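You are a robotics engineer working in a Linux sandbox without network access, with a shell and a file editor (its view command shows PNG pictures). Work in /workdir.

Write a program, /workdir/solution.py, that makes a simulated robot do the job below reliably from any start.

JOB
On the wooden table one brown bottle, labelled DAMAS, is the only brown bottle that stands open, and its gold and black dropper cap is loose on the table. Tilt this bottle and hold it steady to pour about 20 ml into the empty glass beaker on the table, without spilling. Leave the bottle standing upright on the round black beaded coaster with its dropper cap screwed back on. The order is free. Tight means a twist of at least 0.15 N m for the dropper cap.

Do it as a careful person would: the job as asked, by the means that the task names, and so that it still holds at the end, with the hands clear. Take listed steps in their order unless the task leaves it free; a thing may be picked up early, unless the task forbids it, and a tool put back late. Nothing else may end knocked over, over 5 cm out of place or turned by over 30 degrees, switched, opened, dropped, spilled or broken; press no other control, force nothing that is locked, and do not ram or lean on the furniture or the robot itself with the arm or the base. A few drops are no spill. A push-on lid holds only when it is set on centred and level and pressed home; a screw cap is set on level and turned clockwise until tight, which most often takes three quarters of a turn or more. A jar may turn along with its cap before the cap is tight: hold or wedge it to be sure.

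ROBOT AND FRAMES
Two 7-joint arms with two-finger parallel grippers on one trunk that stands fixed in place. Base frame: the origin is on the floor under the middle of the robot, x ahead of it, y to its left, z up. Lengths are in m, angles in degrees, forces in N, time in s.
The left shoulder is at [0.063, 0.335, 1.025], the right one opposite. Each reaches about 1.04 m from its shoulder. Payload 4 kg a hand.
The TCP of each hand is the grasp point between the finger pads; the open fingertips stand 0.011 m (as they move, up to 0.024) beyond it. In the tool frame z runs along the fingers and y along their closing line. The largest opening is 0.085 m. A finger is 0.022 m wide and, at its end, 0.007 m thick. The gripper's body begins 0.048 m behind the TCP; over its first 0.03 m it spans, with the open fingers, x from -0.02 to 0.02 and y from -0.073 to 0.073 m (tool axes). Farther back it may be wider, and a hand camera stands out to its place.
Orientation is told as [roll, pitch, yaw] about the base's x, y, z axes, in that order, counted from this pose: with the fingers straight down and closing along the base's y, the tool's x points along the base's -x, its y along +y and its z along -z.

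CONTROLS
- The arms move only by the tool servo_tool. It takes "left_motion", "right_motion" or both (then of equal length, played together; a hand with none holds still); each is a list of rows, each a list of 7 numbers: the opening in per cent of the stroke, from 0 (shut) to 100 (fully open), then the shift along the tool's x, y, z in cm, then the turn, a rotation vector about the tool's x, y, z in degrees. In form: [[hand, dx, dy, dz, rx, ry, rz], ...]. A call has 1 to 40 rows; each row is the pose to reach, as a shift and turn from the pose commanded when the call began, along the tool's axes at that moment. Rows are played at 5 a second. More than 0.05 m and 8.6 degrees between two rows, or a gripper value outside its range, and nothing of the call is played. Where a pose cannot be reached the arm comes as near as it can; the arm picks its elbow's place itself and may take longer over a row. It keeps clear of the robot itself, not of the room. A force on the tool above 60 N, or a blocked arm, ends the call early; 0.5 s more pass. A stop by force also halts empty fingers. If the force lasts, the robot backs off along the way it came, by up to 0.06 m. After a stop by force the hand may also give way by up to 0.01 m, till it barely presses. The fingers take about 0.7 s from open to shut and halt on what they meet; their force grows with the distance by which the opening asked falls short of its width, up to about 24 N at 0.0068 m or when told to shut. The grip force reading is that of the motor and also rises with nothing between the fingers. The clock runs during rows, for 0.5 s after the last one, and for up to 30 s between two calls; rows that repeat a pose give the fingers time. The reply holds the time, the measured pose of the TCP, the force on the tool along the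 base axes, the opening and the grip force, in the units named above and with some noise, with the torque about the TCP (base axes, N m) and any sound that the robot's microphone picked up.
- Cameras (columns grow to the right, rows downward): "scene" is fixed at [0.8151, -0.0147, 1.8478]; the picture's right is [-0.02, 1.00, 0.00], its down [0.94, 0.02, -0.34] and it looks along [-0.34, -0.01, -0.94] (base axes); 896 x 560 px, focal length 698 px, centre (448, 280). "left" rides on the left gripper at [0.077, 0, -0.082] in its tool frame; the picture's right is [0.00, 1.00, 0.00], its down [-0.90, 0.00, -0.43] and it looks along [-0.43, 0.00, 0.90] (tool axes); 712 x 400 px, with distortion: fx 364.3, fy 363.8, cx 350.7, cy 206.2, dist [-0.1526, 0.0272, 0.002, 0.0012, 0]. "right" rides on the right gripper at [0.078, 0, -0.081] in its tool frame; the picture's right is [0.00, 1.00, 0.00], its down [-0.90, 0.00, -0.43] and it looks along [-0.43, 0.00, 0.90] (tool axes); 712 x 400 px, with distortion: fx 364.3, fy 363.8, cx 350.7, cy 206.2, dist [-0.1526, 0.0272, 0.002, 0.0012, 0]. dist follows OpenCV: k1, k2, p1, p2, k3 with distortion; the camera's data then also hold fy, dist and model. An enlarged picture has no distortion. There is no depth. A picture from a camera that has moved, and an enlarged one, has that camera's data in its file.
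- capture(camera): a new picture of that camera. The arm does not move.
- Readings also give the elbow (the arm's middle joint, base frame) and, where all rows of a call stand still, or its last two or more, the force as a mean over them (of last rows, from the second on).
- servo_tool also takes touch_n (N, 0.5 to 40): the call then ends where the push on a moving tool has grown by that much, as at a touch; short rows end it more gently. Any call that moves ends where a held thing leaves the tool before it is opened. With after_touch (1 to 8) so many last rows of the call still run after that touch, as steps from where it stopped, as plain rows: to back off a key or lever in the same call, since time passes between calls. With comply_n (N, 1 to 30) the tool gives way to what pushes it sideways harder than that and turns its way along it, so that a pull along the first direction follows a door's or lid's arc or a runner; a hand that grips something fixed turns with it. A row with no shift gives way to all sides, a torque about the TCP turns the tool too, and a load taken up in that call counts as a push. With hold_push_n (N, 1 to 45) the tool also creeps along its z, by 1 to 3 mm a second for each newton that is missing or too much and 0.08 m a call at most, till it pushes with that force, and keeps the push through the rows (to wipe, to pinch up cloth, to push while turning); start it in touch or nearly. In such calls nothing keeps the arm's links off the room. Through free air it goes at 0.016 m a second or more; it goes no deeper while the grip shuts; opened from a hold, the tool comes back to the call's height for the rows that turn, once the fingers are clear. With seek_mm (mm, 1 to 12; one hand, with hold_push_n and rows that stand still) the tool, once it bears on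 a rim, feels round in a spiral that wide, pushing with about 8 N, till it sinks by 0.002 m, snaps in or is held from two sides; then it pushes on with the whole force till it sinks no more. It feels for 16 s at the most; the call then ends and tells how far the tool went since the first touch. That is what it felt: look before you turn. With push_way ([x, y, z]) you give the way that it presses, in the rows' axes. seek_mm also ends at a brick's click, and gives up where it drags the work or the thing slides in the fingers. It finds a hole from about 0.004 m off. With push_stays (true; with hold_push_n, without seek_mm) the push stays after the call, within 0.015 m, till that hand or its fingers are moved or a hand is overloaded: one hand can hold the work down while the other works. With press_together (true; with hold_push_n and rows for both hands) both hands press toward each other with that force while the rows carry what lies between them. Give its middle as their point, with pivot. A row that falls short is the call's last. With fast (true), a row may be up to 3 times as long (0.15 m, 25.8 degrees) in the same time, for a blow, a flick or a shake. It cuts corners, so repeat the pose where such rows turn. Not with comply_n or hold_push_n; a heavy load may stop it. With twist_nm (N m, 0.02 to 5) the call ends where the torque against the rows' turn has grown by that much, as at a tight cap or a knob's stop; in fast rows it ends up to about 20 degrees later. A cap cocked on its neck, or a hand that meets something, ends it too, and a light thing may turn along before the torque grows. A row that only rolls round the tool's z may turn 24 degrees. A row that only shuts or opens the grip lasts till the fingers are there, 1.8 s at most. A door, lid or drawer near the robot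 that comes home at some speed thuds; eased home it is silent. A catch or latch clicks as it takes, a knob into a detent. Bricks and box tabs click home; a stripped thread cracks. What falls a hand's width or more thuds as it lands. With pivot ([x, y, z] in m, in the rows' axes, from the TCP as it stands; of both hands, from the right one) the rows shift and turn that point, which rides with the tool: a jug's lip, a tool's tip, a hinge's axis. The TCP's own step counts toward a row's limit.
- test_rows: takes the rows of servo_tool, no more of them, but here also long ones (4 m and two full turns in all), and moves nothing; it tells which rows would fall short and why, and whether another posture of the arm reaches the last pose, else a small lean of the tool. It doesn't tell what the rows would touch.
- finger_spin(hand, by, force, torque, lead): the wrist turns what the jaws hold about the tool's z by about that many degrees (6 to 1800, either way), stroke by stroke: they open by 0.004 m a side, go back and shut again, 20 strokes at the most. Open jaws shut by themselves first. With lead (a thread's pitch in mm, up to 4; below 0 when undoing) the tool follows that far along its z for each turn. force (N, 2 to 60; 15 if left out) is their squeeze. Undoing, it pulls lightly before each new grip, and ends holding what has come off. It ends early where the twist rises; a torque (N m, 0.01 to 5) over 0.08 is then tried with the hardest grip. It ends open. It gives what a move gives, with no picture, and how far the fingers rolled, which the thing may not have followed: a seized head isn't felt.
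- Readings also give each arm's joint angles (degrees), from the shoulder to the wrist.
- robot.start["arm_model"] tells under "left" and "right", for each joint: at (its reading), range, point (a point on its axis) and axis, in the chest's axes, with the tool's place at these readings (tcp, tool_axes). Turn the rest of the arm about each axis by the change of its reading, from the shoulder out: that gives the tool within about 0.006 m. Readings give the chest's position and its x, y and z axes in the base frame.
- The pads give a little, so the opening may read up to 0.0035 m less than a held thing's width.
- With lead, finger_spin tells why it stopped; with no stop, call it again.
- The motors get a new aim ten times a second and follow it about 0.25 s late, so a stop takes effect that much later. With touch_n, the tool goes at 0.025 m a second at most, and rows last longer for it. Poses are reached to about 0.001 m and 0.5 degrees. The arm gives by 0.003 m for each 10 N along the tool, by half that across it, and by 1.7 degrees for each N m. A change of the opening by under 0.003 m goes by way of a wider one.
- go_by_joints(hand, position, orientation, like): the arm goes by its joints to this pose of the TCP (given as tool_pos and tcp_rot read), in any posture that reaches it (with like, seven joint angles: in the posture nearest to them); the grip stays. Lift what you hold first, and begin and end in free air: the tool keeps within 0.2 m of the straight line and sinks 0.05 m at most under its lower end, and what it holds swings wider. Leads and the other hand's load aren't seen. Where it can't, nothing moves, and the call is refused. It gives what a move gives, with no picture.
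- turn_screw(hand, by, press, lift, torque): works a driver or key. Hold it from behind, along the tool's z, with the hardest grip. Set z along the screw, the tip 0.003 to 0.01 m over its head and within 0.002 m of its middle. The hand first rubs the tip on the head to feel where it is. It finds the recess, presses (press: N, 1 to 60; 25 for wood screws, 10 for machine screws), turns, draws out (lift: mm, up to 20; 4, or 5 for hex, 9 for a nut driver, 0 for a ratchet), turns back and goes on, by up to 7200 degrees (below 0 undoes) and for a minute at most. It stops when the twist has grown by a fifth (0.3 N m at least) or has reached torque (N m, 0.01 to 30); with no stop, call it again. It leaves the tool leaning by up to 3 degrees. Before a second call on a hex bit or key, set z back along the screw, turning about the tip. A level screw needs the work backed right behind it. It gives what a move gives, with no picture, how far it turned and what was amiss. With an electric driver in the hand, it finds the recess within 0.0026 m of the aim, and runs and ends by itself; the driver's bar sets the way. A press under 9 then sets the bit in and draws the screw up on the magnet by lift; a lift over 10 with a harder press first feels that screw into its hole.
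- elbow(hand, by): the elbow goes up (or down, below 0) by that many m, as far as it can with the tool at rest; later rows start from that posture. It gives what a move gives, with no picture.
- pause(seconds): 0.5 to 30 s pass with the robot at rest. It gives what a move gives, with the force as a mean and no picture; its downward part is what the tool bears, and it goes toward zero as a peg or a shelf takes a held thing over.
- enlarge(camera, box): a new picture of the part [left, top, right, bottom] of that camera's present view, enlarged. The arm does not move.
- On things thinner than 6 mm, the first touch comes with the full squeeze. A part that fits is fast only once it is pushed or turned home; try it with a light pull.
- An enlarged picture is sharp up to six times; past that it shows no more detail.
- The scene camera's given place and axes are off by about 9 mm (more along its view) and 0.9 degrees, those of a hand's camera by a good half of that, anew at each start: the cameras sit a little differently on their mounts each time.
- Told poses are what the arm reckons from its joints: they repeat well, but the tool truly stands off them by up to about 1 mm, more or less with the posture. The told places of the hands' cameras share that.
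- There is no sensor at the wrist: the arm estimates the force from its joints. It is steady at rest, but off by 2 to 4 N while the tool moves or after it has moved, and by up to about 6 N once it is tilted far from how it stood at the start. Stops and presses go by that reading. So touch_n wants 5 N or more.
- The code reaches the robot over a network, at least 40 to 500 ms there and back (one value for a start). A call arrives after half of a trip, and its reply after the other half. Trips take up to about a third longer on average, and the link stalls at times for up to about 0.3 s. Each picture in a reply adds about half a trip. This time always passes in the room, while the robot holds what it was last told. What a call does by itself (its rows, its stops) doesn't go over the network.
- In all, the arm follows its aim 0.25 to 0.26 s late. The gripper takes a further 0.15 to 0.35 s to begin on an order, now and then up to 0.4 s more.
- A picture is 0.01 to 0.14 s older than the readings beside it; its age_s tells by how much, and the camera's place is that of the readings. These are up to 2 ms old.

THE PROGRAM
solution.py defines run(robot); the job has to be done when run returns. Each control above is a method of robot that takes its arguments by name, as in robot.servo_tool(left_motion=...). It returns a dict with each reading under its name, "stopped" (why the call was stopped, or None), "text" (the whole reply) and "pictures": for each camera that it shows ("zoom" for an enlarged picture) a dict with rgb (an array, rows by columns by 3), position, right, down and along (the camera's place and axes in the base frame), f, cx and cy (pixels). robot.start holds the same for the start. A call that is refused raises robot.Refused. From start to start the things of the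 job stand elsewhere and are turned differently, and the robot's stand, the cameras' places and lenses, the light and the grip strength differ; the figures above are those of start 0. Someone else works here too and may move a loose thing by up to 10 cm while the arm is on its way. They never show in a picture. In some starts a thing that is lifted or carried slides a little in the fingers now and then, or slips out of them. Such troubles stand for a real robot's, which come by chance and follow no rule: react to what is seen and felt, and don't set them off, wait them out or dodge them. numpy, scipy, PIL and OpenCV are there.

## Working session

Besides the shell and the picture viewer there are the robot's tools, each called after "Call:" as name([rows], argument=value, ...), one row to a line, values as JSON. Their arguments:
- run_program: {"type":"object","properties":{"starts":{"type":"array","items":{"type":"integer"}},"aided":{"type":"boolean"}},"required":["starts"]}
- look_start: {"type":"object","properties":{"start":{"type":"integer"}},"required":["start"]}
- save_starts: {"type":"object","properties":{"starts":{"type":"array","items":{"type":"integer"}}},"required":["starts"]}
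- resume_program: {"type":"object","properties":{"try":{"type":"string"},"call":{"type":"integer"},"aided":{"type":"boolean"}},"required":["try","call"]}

Start 0 reads:
time_s: 0.0
left_tool_pos: [0.3276, 0.1851, 1.224]
left_tcp_rot: [0.0, 0.0, 0.0]
left_wrist_force: [0.0, 0.0, 0.0]
left_ft_torque: [0.0, 0.0, 0.0]
left_width: 0.0851
left_grip_force: 0.1
left_joint angles: [30.1, 0.3, 1.9, 73.5, 0.0, 106.3, 151.8]
left_elbow: [0.0649, 0.3331, 1.4459]
right_tool_pos: [0.3602, -0.1088, 1.2242]
right_tcp_rot: [0.0, 0.0, 0.0]
right_wrist_force: [0.0, 0.0, 0.0]
right_ft_torque: [0.0, 0.0, 0.0]
right_width: 0.0851
right_grip_force: 0.0
right_joint angles: [31.7, 10.2, -6.0, 62.4, 1.1, 107.4, 142.7]
right_elbow: [0.125, -0.2959, 1.439]
chest position: [-0.0, 0.0, 1.0249]
chest axes: [[1.0, -0.0002, 0.0], [0.0002, 1.0, 0.0], [0.0, 0.0, 1.0]]
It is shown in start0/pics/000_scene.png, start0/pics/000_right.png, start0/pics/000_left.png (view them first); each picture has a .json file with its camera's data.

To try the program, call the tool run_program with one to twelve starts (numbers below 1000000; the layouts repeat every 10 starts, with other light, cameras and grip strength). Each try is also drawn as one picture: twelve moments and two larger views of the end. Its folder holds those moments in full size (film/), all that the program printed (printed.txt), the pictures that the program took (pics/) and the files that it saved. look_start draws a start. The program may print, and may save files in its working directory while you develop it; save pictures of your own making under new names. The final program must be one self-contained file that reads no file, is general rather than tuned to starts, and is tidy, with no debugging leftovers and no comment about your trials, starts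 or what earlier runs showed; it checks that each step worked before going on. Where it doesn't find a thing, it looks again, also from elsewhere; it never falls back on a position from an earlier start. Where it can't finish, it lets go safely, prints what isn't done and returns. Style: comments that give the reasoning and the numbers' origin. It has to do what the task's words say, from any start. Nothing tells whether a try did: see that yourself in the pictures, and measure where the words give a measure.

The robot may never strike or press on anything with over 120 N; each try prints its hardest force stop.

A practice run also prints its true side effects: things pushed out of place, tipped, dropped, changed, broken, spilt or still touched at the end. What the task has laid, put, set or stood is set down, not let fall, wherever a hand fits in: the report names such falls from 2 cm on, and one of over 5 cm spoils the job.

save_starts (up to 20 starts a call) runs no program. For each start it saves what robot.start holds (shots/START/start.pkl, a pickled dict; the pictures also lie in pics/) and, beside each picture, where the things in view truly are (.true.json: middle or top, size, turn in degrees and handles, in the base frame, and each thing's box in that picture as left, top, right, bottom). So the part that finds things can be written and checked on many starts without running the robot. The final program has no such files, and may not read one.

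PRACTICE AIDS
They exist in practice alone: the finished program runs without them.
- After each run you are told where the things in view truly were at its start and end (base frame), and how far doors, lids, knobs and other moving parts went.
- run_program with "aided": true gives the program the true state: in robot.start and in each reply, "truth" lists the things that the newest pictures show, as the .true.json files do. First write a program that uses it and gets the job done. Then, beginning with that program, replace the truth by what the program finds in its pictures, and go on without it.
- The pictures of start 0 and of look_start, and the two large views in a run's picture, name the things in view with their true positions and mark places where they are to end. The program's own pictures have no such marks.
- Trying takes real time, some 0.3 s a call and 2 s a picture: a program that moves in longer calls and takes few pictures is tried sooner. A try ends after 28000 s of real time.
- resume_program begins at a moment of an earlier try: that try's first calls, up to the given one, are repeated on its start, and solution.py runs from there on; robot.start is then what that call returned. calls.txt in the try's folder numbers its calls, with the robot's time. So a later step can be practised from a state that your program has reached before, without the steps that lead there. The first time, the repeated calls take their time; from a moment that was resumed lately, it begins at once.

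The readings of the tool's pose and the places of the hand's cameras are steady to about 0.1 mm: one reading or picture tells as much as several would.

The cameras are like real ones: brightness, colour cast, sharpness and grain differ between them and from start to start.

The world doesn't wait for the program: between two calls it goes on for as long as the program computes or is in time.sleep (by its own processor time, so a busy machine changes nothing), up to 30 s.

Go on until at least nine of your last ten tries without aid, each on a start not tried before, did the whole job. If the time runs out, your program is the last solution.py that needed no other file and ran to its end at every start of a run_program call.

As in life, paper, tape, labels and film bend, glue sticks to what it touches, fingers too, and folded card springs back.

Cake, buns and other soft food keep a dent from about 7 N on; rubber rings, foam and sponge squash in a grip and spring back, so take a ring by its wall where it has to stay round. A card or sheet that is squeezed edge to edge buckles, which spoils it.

```bash
cd /workdir; ls -laR . | head -50; cat start0/pics/*.json; nproc; free -g; python3 -V
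```

```text
.:
total 16
drwxr-xr-x  4 agent agent 4096 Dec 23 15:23 .
drwxr-xr-x 22 root  root  4096 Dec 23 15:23 ..
drwxr-xr-x  2 agent agent 4096 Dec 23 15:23 pics
drwxr-xr-x  3 agent agent 4096 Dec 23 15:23 start0

./pics:
total 8
drwxr-xr-x 2 agent agent 4096 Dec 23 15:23 .
drwxr-xr-x 4 agent agent 4096 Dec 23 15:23 ..

./start0:
total 12
drwxr-xr-x 3 agent agent 4096 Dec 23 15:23 .
drwxr-xr-x 4 agent agent 4096 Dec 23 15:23 ..
drwxr-xr-x 2 agent agent 4096 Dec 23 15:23 pics

./start0/pics:
total 1448
drwxr-xr-x 2 agent agent   4096 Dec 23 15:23 .
drwxr-xr-x 3 agent agent   4096 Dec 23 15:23 ..
-rw-r--r-- 1 agent agent    269 Jan  1  1970 000_left.json
-rw-r--r-- 1 agent agent 386839 Jan  1  1970 000_left.png
-rw-r--r-- 1 agent agent    272 Jan  1  1970 000_right.json
-rw-r--r-- 1 agent agent 371298 Jan  1  1970 000_right.png
-rw-r--r-- 1 agent agent    196 Jan  1  1970 000_scene.json
-rw-r--r-- 1 agent agent 697100 Jan  1  1970 000_scene.png
{"position": [0.25, 0.1845, 1.3055], "right": [-0.0004, 1.0, 0.002], "down": [0.9031, -0.0005, 0.4294], "along": [0.4294, 0.002, -0.9031], "f": 364.3, "cx": 350.7, "cy": 206.2, "fy": 363.8, "dist": [-0.1526, 0.0272, 0.002, 0.0012, 0], "model": "radial", "age_s": 0.024}{"position": [0.2824, -0.1083, 1.305], "right": [0.0009, 1.0, 0.0022], "down": [0.9027, -0.0017, 0.4303], "along": [0.4303, 0.0016, -0.9027], "f": 364.3, "cx": 350.7, "cy": 206.2, "fy": 363.8, "dist": [-0.1526, 0.0272, 0.002, 0.0012, 0], "model": "radial", "age_s": 0.017}{"position": [0.8151, -0.0147, 1.8478], "right": [-0.022, 0.9998, 0.0], "down": [0.941, 0.0207, -0.3378], "along": [-0.3378, -0.0074, -0.9412], "f": 697.6, "cx": 448.0, "cy": 280.0, "age_s": 0.04}2
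               total        used        free      shared  buff/cache   available
Mem:               3           0           3           0           0           3
Swap:              0           0           0
Python 3.13.15
```

View /workdir/start0/pics/000_scene.png

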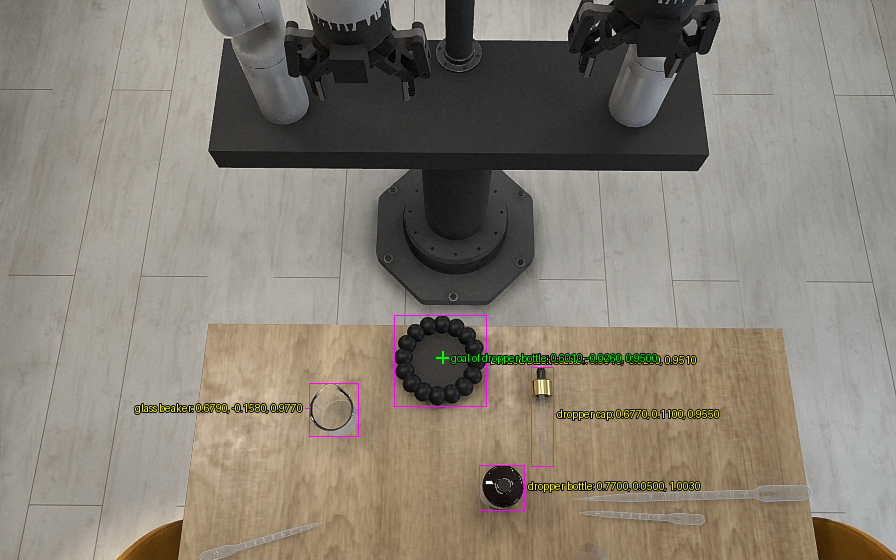

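View /workdir/start0/pics/000_right.png

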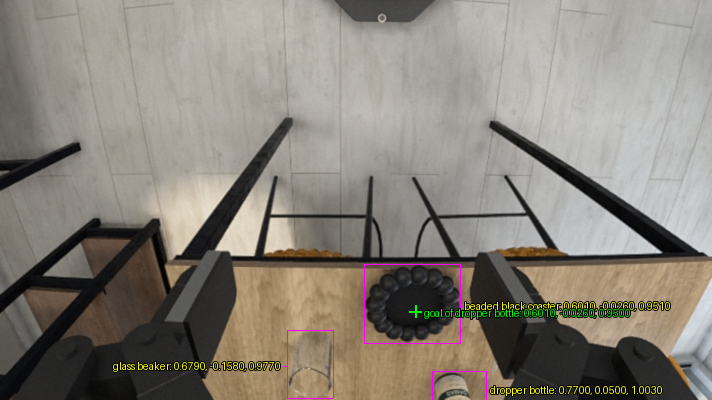

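View /workdir/start0/pics/000_left.png

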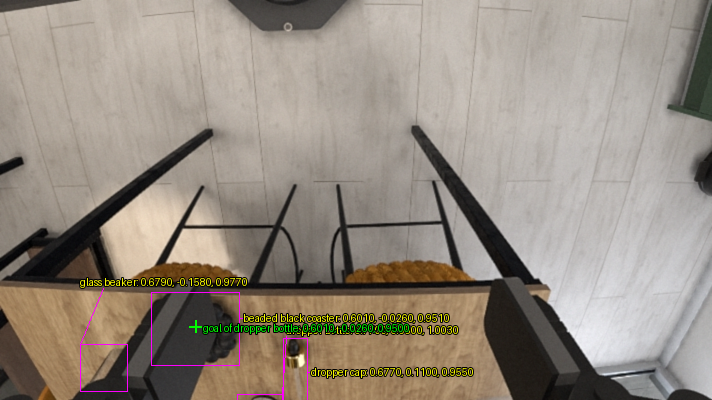

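Call:
save_starts(starts=[0,1,2,3,4,5,6,7,8,9,10,11,12,13,14,15,16,17,18,19])

```text
shots/0: start.pkl, pics/000_scene.true.json, pics/000_right.true.json, pics/000_left.true.json
shots/1: start.pkl, pics/000_scene.true.json, pics/000_right.true.json, pics/000_left.true.json
shots/2: start.pkl, pics/000_scene.true.json, pics/000_right.true.json, pics/000_left.true.json
shots/3: start.pkl, pics/000_scene.true.json, pics/000_right.true.json, pics/000_left.true.json
shots/4: start.pkl, pics/000_scene.true.json, pics/000_right.true.json, pics/000_left.true.json
shots/5: start.pkl, pics/000_scene.true.json, pics/000_right.true.json, pics/000_left.true.json
shots/6: start.pkl, pics/000_scene.true.json, pics/000_right.true.json, pics/000_left.true.json
shots/7: start.pkl, pics/000_scene.true.json, pics/000_right.true.json, pics/000_left.true.json
shots/8: start.pkl, pics/000_scene.true.json, pics/000_right.true.json, pics/000_left.true.json
shots/9: start.pkl, pics/000_scene.true.json, pics/000_right.true.json, pics/000_left.true.json
shots/10: start.pkl, pics/000_scene.true.json, pics/000_right.true.json, pics/000_left.true.json
shots/11: start.pkl, pics/000_scene.true.json, pics/000_right.true.json, pics/000_left.true.json
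shots/12: start.pkl, pics/000_scene.true.json, pics/000_right.true.json, pics/000_left.true.json
shots/13: start.pkl, pics/000_scene.true.json, pics/000_right.true.json, pics/000_left.true.json
shots/14: start.pkl, pics/000_scene.true.json, pics/000_right.true.json, pics/000_left.true.json
shots/15: start.pkl, pics/000_scene.true.json, pics/000_right.true.json, pics/000_left.true.json
shots/16: start.pkl, pics/000_scene.true.json, pics/000_right.true.json, pics/000_left.true.json
shots/17: start.pkl, pics/000_scene.true.json, pics/000_right.true.json, pics/000_left.true.json
shots/18: start.pkl, pics/000_scene.true.json, pics/000_right.true.json, pics/000_left.true.json
shots/19: start.pkl, pics/000_scene.true.json, pics/000_right.true.json, pics/000_left.true.json
```

```bash
cd /workdir; ls shots/0/pics; cat shots/0/pics/000_scene.true.json; echo; python3 -c "
import pickle,pprint
d=pickle.load(open('shots/0/start.pkl','rb'))
for k,v in d.items():
    if k=='pictures':
        for c,p in v.items(): print(c,{a:(b if a!='rgb' else b.shape) for a,b in p.items()})
    else: pprint.pprint({k:v},width=200)
"; pip list 2>/dev/null
```

```text
000_left.json
000_left.png
000_left.true.json
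000_right.json
000_right.png
000_right.true.json
000_scene.json
000_scene.png
000_scene.true.json
{"time_s": 0.0, "things": [{"name": "dropper bottle", "centre": [0.77, 0.05, 1.003], "size": [0.048, 0.048, 0.127], "yaw": -90.0, "tilt": 0, "foot_top_z": [0.94, 1.067], "box": [479, 465, 524, 510]}, {"name": "glass beaker", "centre": [0.679, -0.158, 0.977], "size": [0.054, 0.054, 0.073], "yaw": -172.0, "tilt": 0, "foot_top_z": [0.94, 1.013], "box": [309, 383, 358, 436]}, {"name": "beaded black coaster", "centre": [0.601, -0.026, 0.951], "size": [0.125, 0.125, 0.021], "yaw": 81.0, "tilt": 0, "foot_top_z": [0.94, 0.961], "box": [394, 315, 486, 406]}, {"name": "dropper cap", "centre": [0.677, 0.11, 0.955], "size": [0.029, 0.029, 0.131], "yaw": -90.0, "tilt": 90, "foot_top_z": [0.94, 0.969], "box": [531, 367, 553, 466]}]}
{'stopped': None}
{'text': 'time_s: 0.0\n'
         'left_tool_pos: [0.3276, 0.1851, 1.224]\n'
         'left_tcp_rot: [0.0, 0.0, 0.0]\n'
         'left_wrist_force: [0.0, 0.0, 0.0]\n'
         'left_ft_torque: [0.0, 0.0, 0.0]\n'
         'left_width: 0.0851\n'
         'left_grip_force: 0.1\n'
         'left_joint angles: [30.1, 0.3, 1.9, 73.5, 0.0, 106.3, 151.8]\n'
         'left_elbow: [0.0649, 0.3331, 1.4459]\n'
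         'right_tool_pos: [0.3602, -0.1088, 1.2242]\n'
         'right_tcp_rot: [0.0, 0.0, 0.0]\n'
         'right_wrist_force: [0.0, 0.0, 0.0]\n'
         'right_ft_torque: [0.0, 0.0, 0.0]\n'
         'right_width: 0.0851\n'
         'right_grip_force: 0.0\n'
         'right_joint angles: [31.7, 10.2, -6.0, 62.4, 1.1, 107.4, 142.7]\n'
         'right_elbow: [0.125, -0.2959, 1.439]\n'
         'chest position: [-0.0, 0.0, 1.0249]\n'
         'chest axes: [[1.0, -0.0002, 0.0], [0.0002, 1.0, 0.0], [0.0, 0.0, 1.0]]'}
{'time_s': 0.0}
{'left_tool_pos': [0.3276, 0.1851, 1.224]}
{'left_tcp_rot': [0.0, 0.0, 0.0]}
{'left_wrist_force': [0.0, 0.0, 0.0]}
{'left_ft_torque': [0.0, 0.0, 0.0]}
{'left_width': 0.0851}
{'left_grip_force': 0.1}
{'left_joint angles': [30.1, 0.3, 1.9, 73.5, 0.0, 106.3, 151.8]}
{'left_elbow': [0.0649, 0.3331, 1.4459]}
{'right_tool_pos': [0.3602, -0.1088, 1.2242]}
{'right_tcp_rot': [0.0, 0.0, 0.0]}
{'right_wrist_force': [0.0, 0.0, 0.0]}
{'right_ft_torque': [0.0, 0.0, 0.0]}
{'right_width': 0.0851}
{'right_grip_force': 0.0}
{'right_joint angles': [31.7, 10.2, -6.0, 62.4, 1.1, 107.4, 142.7]}
{'right_elbow': [0.125, -0.2959, 1.439]}
{'chest position': [-0.0, 0.0, 1.0249]}
{'chest axes': [[1.0, -0.0002, 0.0], [0.0002, 1.0, 0.0], [0.0, 0.0, 1.0]]}
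scene {'position': array([ 0.8151, -0.0147,  1.8478]), 'right': array([-0.022 ,  0.9998,  0.    ]), 'down': array([ 0.941 ,  0.0207, -0.3378]), 'along': array([-0.3378, -0.0074, -0.9412]), 'f': 697.6, 'cx': 448.0, 'cy': 280.0, 'age_s': 0.04, 'rgb': (560, 896, 3)}
right {'position': array([ 0.2824, -0.1083,  1.305 ]), 'right': array([9.0e-04, 1.0e+00, 2.2e-03]), 'down': array([ 0.9027, -0.0017,  0.4303]), 'along': array([ 0.4303,  0.0016, -0.9027]), 'f': 364.3, 'cx': 350.7, 'cy': 206.2, 'fy': 363.8, 'dist': array([-0.1526,  0.0272,  0.002 ,  0.0012,  0.    ]), 'model': 'radial', 'age_s': 0.017, 'rgb': (400, 712, 3)}
left {'position': array([0.25  , 0.1845, 1.3055]), 'right': array([-4.e-04,  1.e+00,  2.e-03]), 'down': array([ 9.031e-01, -5.000e-04,  4.294e-01]), 'along': array([ 0.4294,  0.002 , -0.9031]), 'f': 364.3, 'cx': 350.7, 'cy': 206.2, 'fy': 363.8, 'dist': array([-0.1526,  0.0272,  0.002 ,  0.0012,  0.    ]), 'model': 'radial', 'age_s': 0.024, 'rgb': (400, 712, 3)}
{'arm_model': {'left': {'at': [30.09, 0.29, 1.91, 73.49, -0.01, 106.26, 151.77],
                        'axis': [[0.0, 0.0, -1.0],
                                 [0.5014, 0.8652, 0.0],
                                 [0.0044, -0.0026, 1.0],
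                                 [0.4723, 0.8814, 0.0002],
                                 [0.8463, -0.4536, 0.2794],
                                 [0.4724, 0.8814, 0.0001],
                                 [-0.0006, 0.0004, -1.0]],
                        'point': [[0.06, 0.33, -0.1284],
                                  [0.0627, 0.3347, 0.0],
                                  [0.0668, 0.3396, 0.2104],
                                  [0.0647, 0.3335, 0.4208],
                                  [0.2381, 0.2333, 0.479],
                                  [0.3277, 0.1851, 0.5086],
                                  [0.3275, 0.185, 0.3411]],
                        'range': [[-175.0, 175.0], [-126.0, 126.0], [-175.0, 175.0], [2.0, 145.0], [-175.0, 175.0], [-117.0, 117.0], [-175.0, 175.0]],
                        'slides': [False, False, False, False, False, False, False],
                        'tcp': [0.3274, 0.1851, 0.1991],
                        'tool_axes': [[-1.0, -0.0007, 0.0006], [-0.0007, 1.0, 0.0004], [-0.0006, 0.0004, -1.0]]},
               'right': {'at': [31.69, 10.18, -6.02, 62.38, 1.12, 107.44, 142.69],
                         'axis': [[0.0, 0.0, 1.0],
                                  [-0.5254, 0.8509, 0.0],
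                                  [-0.1503, -0.0928, -0.9843],
                                  [-0.6104, 0.7919, 0.0185],
                                  [-0.7588, -0.5778, -0.3006],
                                  [-0.6058, 0.7956, -0.0001],
                                  [-0.0008, -0.0005, 1.0]],
                         'point': [[0.06, -0.33, -0.1284],
                                   [0.0628, -0.3346, 0.0],
                                   [0.0978, -0.3205, 0.2071],
                                   [0.1255, -0.2959, 0.4143],
                                   [0.2798, -0.1704, 0.477],
                                   [0.3601, -0.1091, 0.5089],
                                   [0.3601, -0.1088, 0.3414]],
                         'range': [[-175.0, 175.0], [-126.0, 126.0], [-175.0, 175.0], [2.0, 145.0], [-175.0, 175.0], [-117.0, 117.0], [-175.0, 175.0]],
                         'slides': [False, False, False, False, False, False, False],
                         'tcp': [0.3602, -0.1088, 0.1994],
                         'tool_axes': [[-1.0, 0.0004, -0.0008], [0.0004, 1.0, 0.0005], [0.0008, 0.0005, -1.0]]}}}
```

```bash
cd /workdir; python3 -c "
import json
for s in range(20):
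    d=json.load(open(f'shots/{s}/pics/000_scene.true.json'))
    print(s)
    for t in (d if isinstance(d,list) else d.get('things',d)): print('   ',t)
" | cut -c1-260 | head -70
python3 -c "
from PIL import Image
for k in range(2):
  im=Image.new('RGB',(896*2,560*3))
  for i in range(6):
    s=k*6+i
    im.paste(Image.open(f'shots/{s}/pics/000_scene.png'),((i%2)*896,(i//2)*560))
  im.save(f'/tmp/m{k}.png')
"
```

```text
0
    {'name': 'dropper bottle', 'centre': [0.77, 0.05, 1.003], 'size': [0.048, 0.048, 0.127], 'yaw': -90.0, 'tilt': 0, 'foot_top_z': [0.94, 1.067], 'box': [479, 465, 524, 510]}
    {'name': 'glass beaker', 'centre': [0.679, -0.158, 0.977], 'size': [0.054, 0.054, 0.073], 'yaw': -172.0, 'tilt': 0, 'foot_top_z': [0.94, 1.013], 'box': [309, 383, 358, 436]}
    {'name': 'beaded black coaster', 'centre': [0.601, -0.026, 0.951], 'size': [0.125, 0.125, 0.021], 'yaw': 81.0, 'tilt': 0, 'foot_top_z': [0.94, 0.961], 'box': [394, 315, 486, 406]}
    {'name': 'dropper cap', 'centre': [0.677, 0.11, 0.955], 'size': [0.029, 0.029, 0.131], 'yaw': -90.0, 'tilt': 90, 'foot_top_z': [0.94, 0.969], 'box': [531, 367, 553, 466]}
1
    {'name': 'dropper bottle', 'centre': [0.667, 0.172, 1.003], 'size': [0.048, 0.048, 0.127], 'yaw': -86.0, 'tilt': 0, 'foot_top_z': [0.94, 1.067], 'box': [398, 411, 441, 455]}
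    {'name': 'glass beaker', 'centre': [0.81, -0.1, 0.977], 'size': [0.054, 0.054, 0.073], 'yaw': -90.0, 'tilt': 0, 'foot_top_z': [0.94, 1.013], 'box': [269, 189, 321, 247]}
    {'name': 'beaded black coaster', 'centre': [0.602, -0.055, 0.951], 'size': [0.125, 0.125, 0.021], 'yaw': 91.0, 'tilt': 0, 'foot_top_z': [0.94, 0.961], 'box': [414, 205, 509, 298]}
    {'name': 'dropper cap', 'centre': [0.677, 0.11, 0.955], 'size': [0.029, 0.029, 0.131], 'yaw': -90.0, 'tilt': 90, 'foot_top_z': [0.94, 0.969], 'box': [362, 369, 463, 393]}
2
    {'name': 'dropper bottle', 'centre': [0.77, 0.1, 1.003], 'size': [0.048, 0.048, 0.127], 'yaw': -90.0, 'tilt': 0, 'foot_top_z': [0.94, 1.067], 'box': [404, 417, 436, 449]}
    {'name': 'glass beaker', 'centre': [0.81, -0.05, 0.977], 'size': [0.054, 0.054, 0.073], 'yaw': -90.0, 'tilt': 0, 'foot_top_z': [0.94, 1.013], 'box': [317, 370, 355, 405]}
    {'name': 'beaded black coaster', 'centre': [0.602, -0.007, 0.951], 'size': [0.125, 0.125, 0.021], 'yaw': 6.0, 'tilt': 0, 'foot_top_z': [0.94, 0.961], 'box': [406, 279, 479, 351]}
    {'name': 'dropper cap', 'centre': [0.677, 0.16, 0.955], 'size': [0.029, 0.029, 0.131], 'yaw': -90.0, 'tilt': 90, 'foot_top_z': [0.94, 0.969], 'box': [464, 384, 514, 441]}
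3
    {'name': 'dropper bottle', 'centre': [0.77, 0.05, 1.003], 'size': [0.048, 0.048, 0.127], 'yaw': -90.0, 'tilt': 0, 'foot_top_z': [0.94, 1.067], 'box': [386, 476, 429, 519]}
    {'name': 'glass beaker', 'centre': [0.81, -0.1, 0.977], 'size': [0.054, 0.054, 0.073], 'yaw': -90.0, 'tilt': 0, 'foot_top_z': [0.94, 1.013], 'box': [261, 446, 315, 492]}
    {'name': 'beaded black coaster', 'centre': [0.633, -0.05, 0.951], 'size': [0.125, 0.125, 0.021], 'yaw': 84.0, 'tilt': 0, 'foot_top_z': [0.94, 0.961], 'box': [349, 326, 440, 417]}
    {'name': 'dropper cap', 'centre': [0.677, 0.11, 0.955], 'size': [0.029, 0.029, 0.131], 'yaw': -90.0, 'tilt': 90, 'foot_top_z': [0.94, 0.969], 'box': [461, 410, 510, 501]}
4
    {'name': 'dropper bottle', 'centre': [0.676, 0.074, 1.003], 'size': [0.048, 0.048, 0.127], 'yaw': -27.0, 'tilt': 0, 'foot_top_z': [0.94, 1.067], 'box': [458, 287, 495, 328]}
    {'name': 'glass beaker', 'centre': [0.86, -0.05, 0.977], 'size': [0.054, 0.054, 0.073], 'yaw': -90.0, 'tilt': 0, 'foot_top_z': [0.94, 1.013], 'box': [356, 422, 403, 467]}
    {'name': 'beaded black coaster', 'centre': [0.683, -0.062, 0.951], 'size': [0.125, 0.125, 0.021], 'yaw': -72.0, 'tilt': 0, 'foot_top_z': [0.94, 0.961], 'box': [336, 271, 423, 358]}
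    {'name': 'dropper cap', 'centre': [0.727, 0.16, 0.955], 'size': [0.029, 0.029, 0.131], 'yaw': -90.0, 'tilt': 90, 'foot_top_z': [0.94, 0.969], 'box': [524, 301, 544, 391]}
5
    {'name': 'dropper bottle', 'centre': [0.638, 0.15, 1.003], 'size': [0.048, 0.048, 0.127], 'yaw': -19.0, 'tilt': 0, 'foot_top_z': [0.94, 1.067], 'box': [510, 367, 545, 401]}
    {'name': 'glass beaker', 'centre': [0.647, -0.253, 0.977], 'size': [0.054, 0.054, 0.073], 'yaw': -175.0, 'tilt': 0, 'foot_top_z': [0.94, 1.013], 'box': [275, 426, 316, 463]}
    {'name': 'beaded black coaster', 'centre': [0.682, -0.127, 0.951], 'size': [0.125, 0.125, 0.021], 'yaw': -90.0, 'tilt': 0, 'foot_top_z': [0.94, 0.961], 'box': [340, 412, 412, 487]}
6
    {'name': 'dropper bottle', 'centre': [0.634, 0.081, 1.003], 'size': [0.048, 0.048, 0.127], 'yaw': -47.0, 'tilt': 0, 'foot_top_z': [0.94, 1.067], 'box': [476, 330, 507, 362]}
    {'name': 'glass beaker', 'centre': [0.81, -0.05, 0.977], 'size': [0.054, 0.054, 0.073], 'yaw': -90.0, 'tilt': 0, 'foot_top_z': [0.94, 1.013], 'box': [403, 442, 441, 480]}
    {'name': 'beaded black coaster', 'centre': [0.602, -0.064, 0.951], 'size': [0.125, 0.125, 0.021], 'yaw': 2.0, 'tilt': 0, 'foot_top_z': [0.94, 0.961], 'box': [374, 305, 442, 373]}
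    {'name': 'dropper cap', 'centre': [0.677, 0.16, 0.955], 'size': [0.029, 0.029, 0.131], 'yaw': -90.0, 'tilt': 90, 'foot_top_z': [0.94, 0.969], 'box': [526, 331, 543, 402]}
7
    {'name': 'dropper bottle', 'centre': [0.82, 0.05, 1.003], 'size': [0.048, 0.048, 0.127], 'yaw': -90.0, 'tilt': 0, 'foot_top_z': [0.94, 1.067], 'box': [493, 390, 526, 422]}
    {'name': 'glass beaker', 'centre': [0.86, -0.1, 0.977], 'size': [0.054, 0.054, 0.073], 'yaw': -90.0, 'tilt': 0, 'foot_top_z': [0.94, 1.013], 'box': [406, 434, 443, 471]}
    {'name': 'beaded black coaster', 'centre': [0.678, -0.088, 0.951], 'size': [0.125, 0.125, 0.021], 'yaw': 8.0, 'tilt': 0, 'foot_top_z': [0.94, 0.961], 'box': [372, 307, 445, 380]}
8
    {'name': 'dropper bottle', 'centre': [0.82, 0.05, 1.003], 'size': [0.048, 0.048, 0.127], 'yaw': -90.0, 'tilt': 0, 'foot_top_z': [0.94, 1.067], 'box': [452, 470, 489, 509]}
    {'name': 'glass beaker', 'centre': [0.716, -0.202, 0.977], 'size': [0.054, 0.054, 0.073], 'yaw': -65.0, 'tilt': 0, 'foot_top_z': [0.94, 1.013], 'box': [297, 340, 346, 383]}
    {'name': 'beaded black coaster', 'centre': [0.66, -0.061, 0.951], 'size': [0.125, 0.125, 0.021], 'yaw': 70.0, 'tilt': 0, 'foot_top_z': [0.94, 0.961], 'box': [388, 318, 470, 400]}
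    {'name': 'dropper cap', 'centre': [0.727, 0.11, 0.955], 'size': [0.029, 0.029, 0.131], 'yaw': -90.0, 'tilt': 90, 'foot_top_z': [0.94, 0.969], 'box': [514, 392, 544, 479]}
9
    {'name': 'dropper bottle', 'centre': [0.688, 0.051, 1.003], 'size': [0.048, 0.048, 0.127], 'yaw': -159.0, 'tilt': 0, 'foot_top_z': [0.94, 1.067], 'box': [468, 299, 498, 327]}
    {'name': 'glass beaker', 'centre': [0.86, -0.1, 0.977], 'size': [0.054, 0.054, 0.073], 'yaw': -90.0, 'tilt': 0, 'foot_top_z': [0.94, 1.013], 'box': [406, 410, 440, 449]}
    {'name': 'beaded black coaster', 'centre': [0.673, -0.1, 0.951], 'size': [0.125, 0.125, 0.021], 'yaw': 6.0, 'tilt': 0, 'foot_top_z': [0.94, 0.961], 'box': [366, 292, 434, 360]}
    {'name': 'dropper cap', 'centre': [0.727, 0.11, 0.955], 'size': [0.029, 0.029, 0.131], 'yaw': -90.0, 'tilt': 90, 'foot_top_z': [0.94, 0.969], 'box': [503, 290, 527, 357]}
10
    {'name': 'dropper bottle', 'centre': [0.77, 0.05, 1.003], 'size': [0.048, 0.048, 0.127], 'yaw': -90.0, 'tilt': 0, 'foot_top_z': [0.94, 1.067], 'box': [345, 485, 394, 530]}
    {'name': 'glass beaker', 'centre': [0.679, -0.158, 0.977], 'size': [0.054, 0.054, 0.073], 'yaw': -172.0, 'tilt': 0, 'foot_top_z': [0.94, 1.013], 'box': [283, 310, 333, 362]}
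    {'name': 'beaded black coaster', 'centre': [0.601, -0.026, 0.951], 'size': [0.125, 0.125, 0.021], 'yaw': 81.0, 'tilt': 0, 'foot_top_z': [0.94, 0.961], 'box': [378, 323, 472, 416]}
    {'name': 'dropper cap', 'centre': [0.676, 0.11, 0.955], 'size': [0.029, 0.029, 0.131], 'yaw': -90.0, 'tilt': 90, 'foot_top_z': [0.94, 0.969], 'box': [425, 444, 497, 524]}
11
    {'name': 'dropper bottle', 'centre': [0.667, 0.172, 1.003], 'size': [0.048, 0.048, 0.127], 'yaw': -86.0, 'tilt': 0, 'foot_top_z': [0.94, 1.067], 'box': [363, 413, 408, 455]}
    {'name': 'glass beaker', 'centre': [0.81, -0.1, 0.977], 'size': [0.054, 0.054, 0.073], 'yaw': -90.0, 'tilt': 0, 'foot_top_z': [0.94, 1.013], 'box': [304, 167, 352, 224]}
    {'name': 'beaded black coaster', 'centre': [0.602, -0.055, 0.951], 'size': [0.125, 0.125, 0.021], 'yaw': 91.0, 'tilt': 0, 'foot_top_z': [0.94, 0.961], 'box': [430, 225, 526, 319]}
    {'name': 'dropper cap', 'centre': [0.677, 0.11, 0.955], 'size': [0.029, 0.029, 0.131], 'yaw': -90.0, 'tilt': 90, 'foot_top_z': [0.94, 0.969], 'box': [347, 372, 443, 401]}
12
    {'name': 'dropper bottle', 'centre': [0.77, 0.1, 1.003], 'size': [0.048, 0.048, 0.127], 'yaw': -90.0, 'tilt': 0, 'foot_top_z': [0.94, 1.067], 'box': [376, 462, 420, 508]}
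    {'name': 'glass beaker', 'centre': [0.81, -0.05, 0.977], 'size': [0.054, 0.054, 0.073], 'yaw': -90.0, 'tilt': 0, 'foot_top_z': [0.94, 1.013], 'box': [267, 395, 320, 441]}
    {'name': 'beaded black coaster', 'centre': [0.602, -0.007, 0.951], 'size': [0.125, 0.125, 0.021], 'yaw': 6.0, 'tilt': 0, 'foot_top_z': [0.94, 0.961], 'box': [391, 286, 483, 378]}
    {'name': 'dropper cap', 'centre': [0.677, 0.16, 0.955], 'size': [0.029, 0.029, 0.131], 'yaw': -90.0, 'tilt': 90, 'foot_top_z': [0.94, 0.969], 'box': [452, 425, 523, 497]}
13
    {'name': 'dropper bottle', 'centre': [0.77, 0.05, 1.003], 'size': [0.048, 0.048, 0.127], 'yaw': -90.0, 'tilt': 0, 'foot_top_z': [0.94, 1.067], 'box': [401, 400, 434, 433]}
    {'name': 'glass beaker', 'centre': [0.81, -0.1, 0.977], 'size': [0.054, 0.054, 0.073], 'yaw': -90.0, 'tilt': 0, 'foot_top_z': [0.94, 1.013], 'box': [320, 348, 358, 382]}
    {'name': 'beaded black coaster', 'centre': [0.633, -0.05, 0.951], 'size': [0.125, 0.125, 0.021], 'yaw': 84.0, 'tilt': 0, 'foot_top_z': [0.94, 0.961], 'box': [403, 279, 476, 353]}
    {'name': 'dropper cap', 'centre': [0.677, 0.11, 0.955], 'size': [0.029, 0.029, 0.131], 'yaw': -90.0, 'tilt': 90, 'foot_top_z': [0.94, 0.969], 'box': [463, 375, 514, 426]}
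14
    {'name': 'dropper bottle', 'centre': [0.676, 0.074, 1.003], 'size': [0.048, 0.048, 0.127], 'yaw': -27.0, 'tilt': 0, 'foot_top_z': [0.94, 1.067], 'box': [450, 294, 481, 327]}
```

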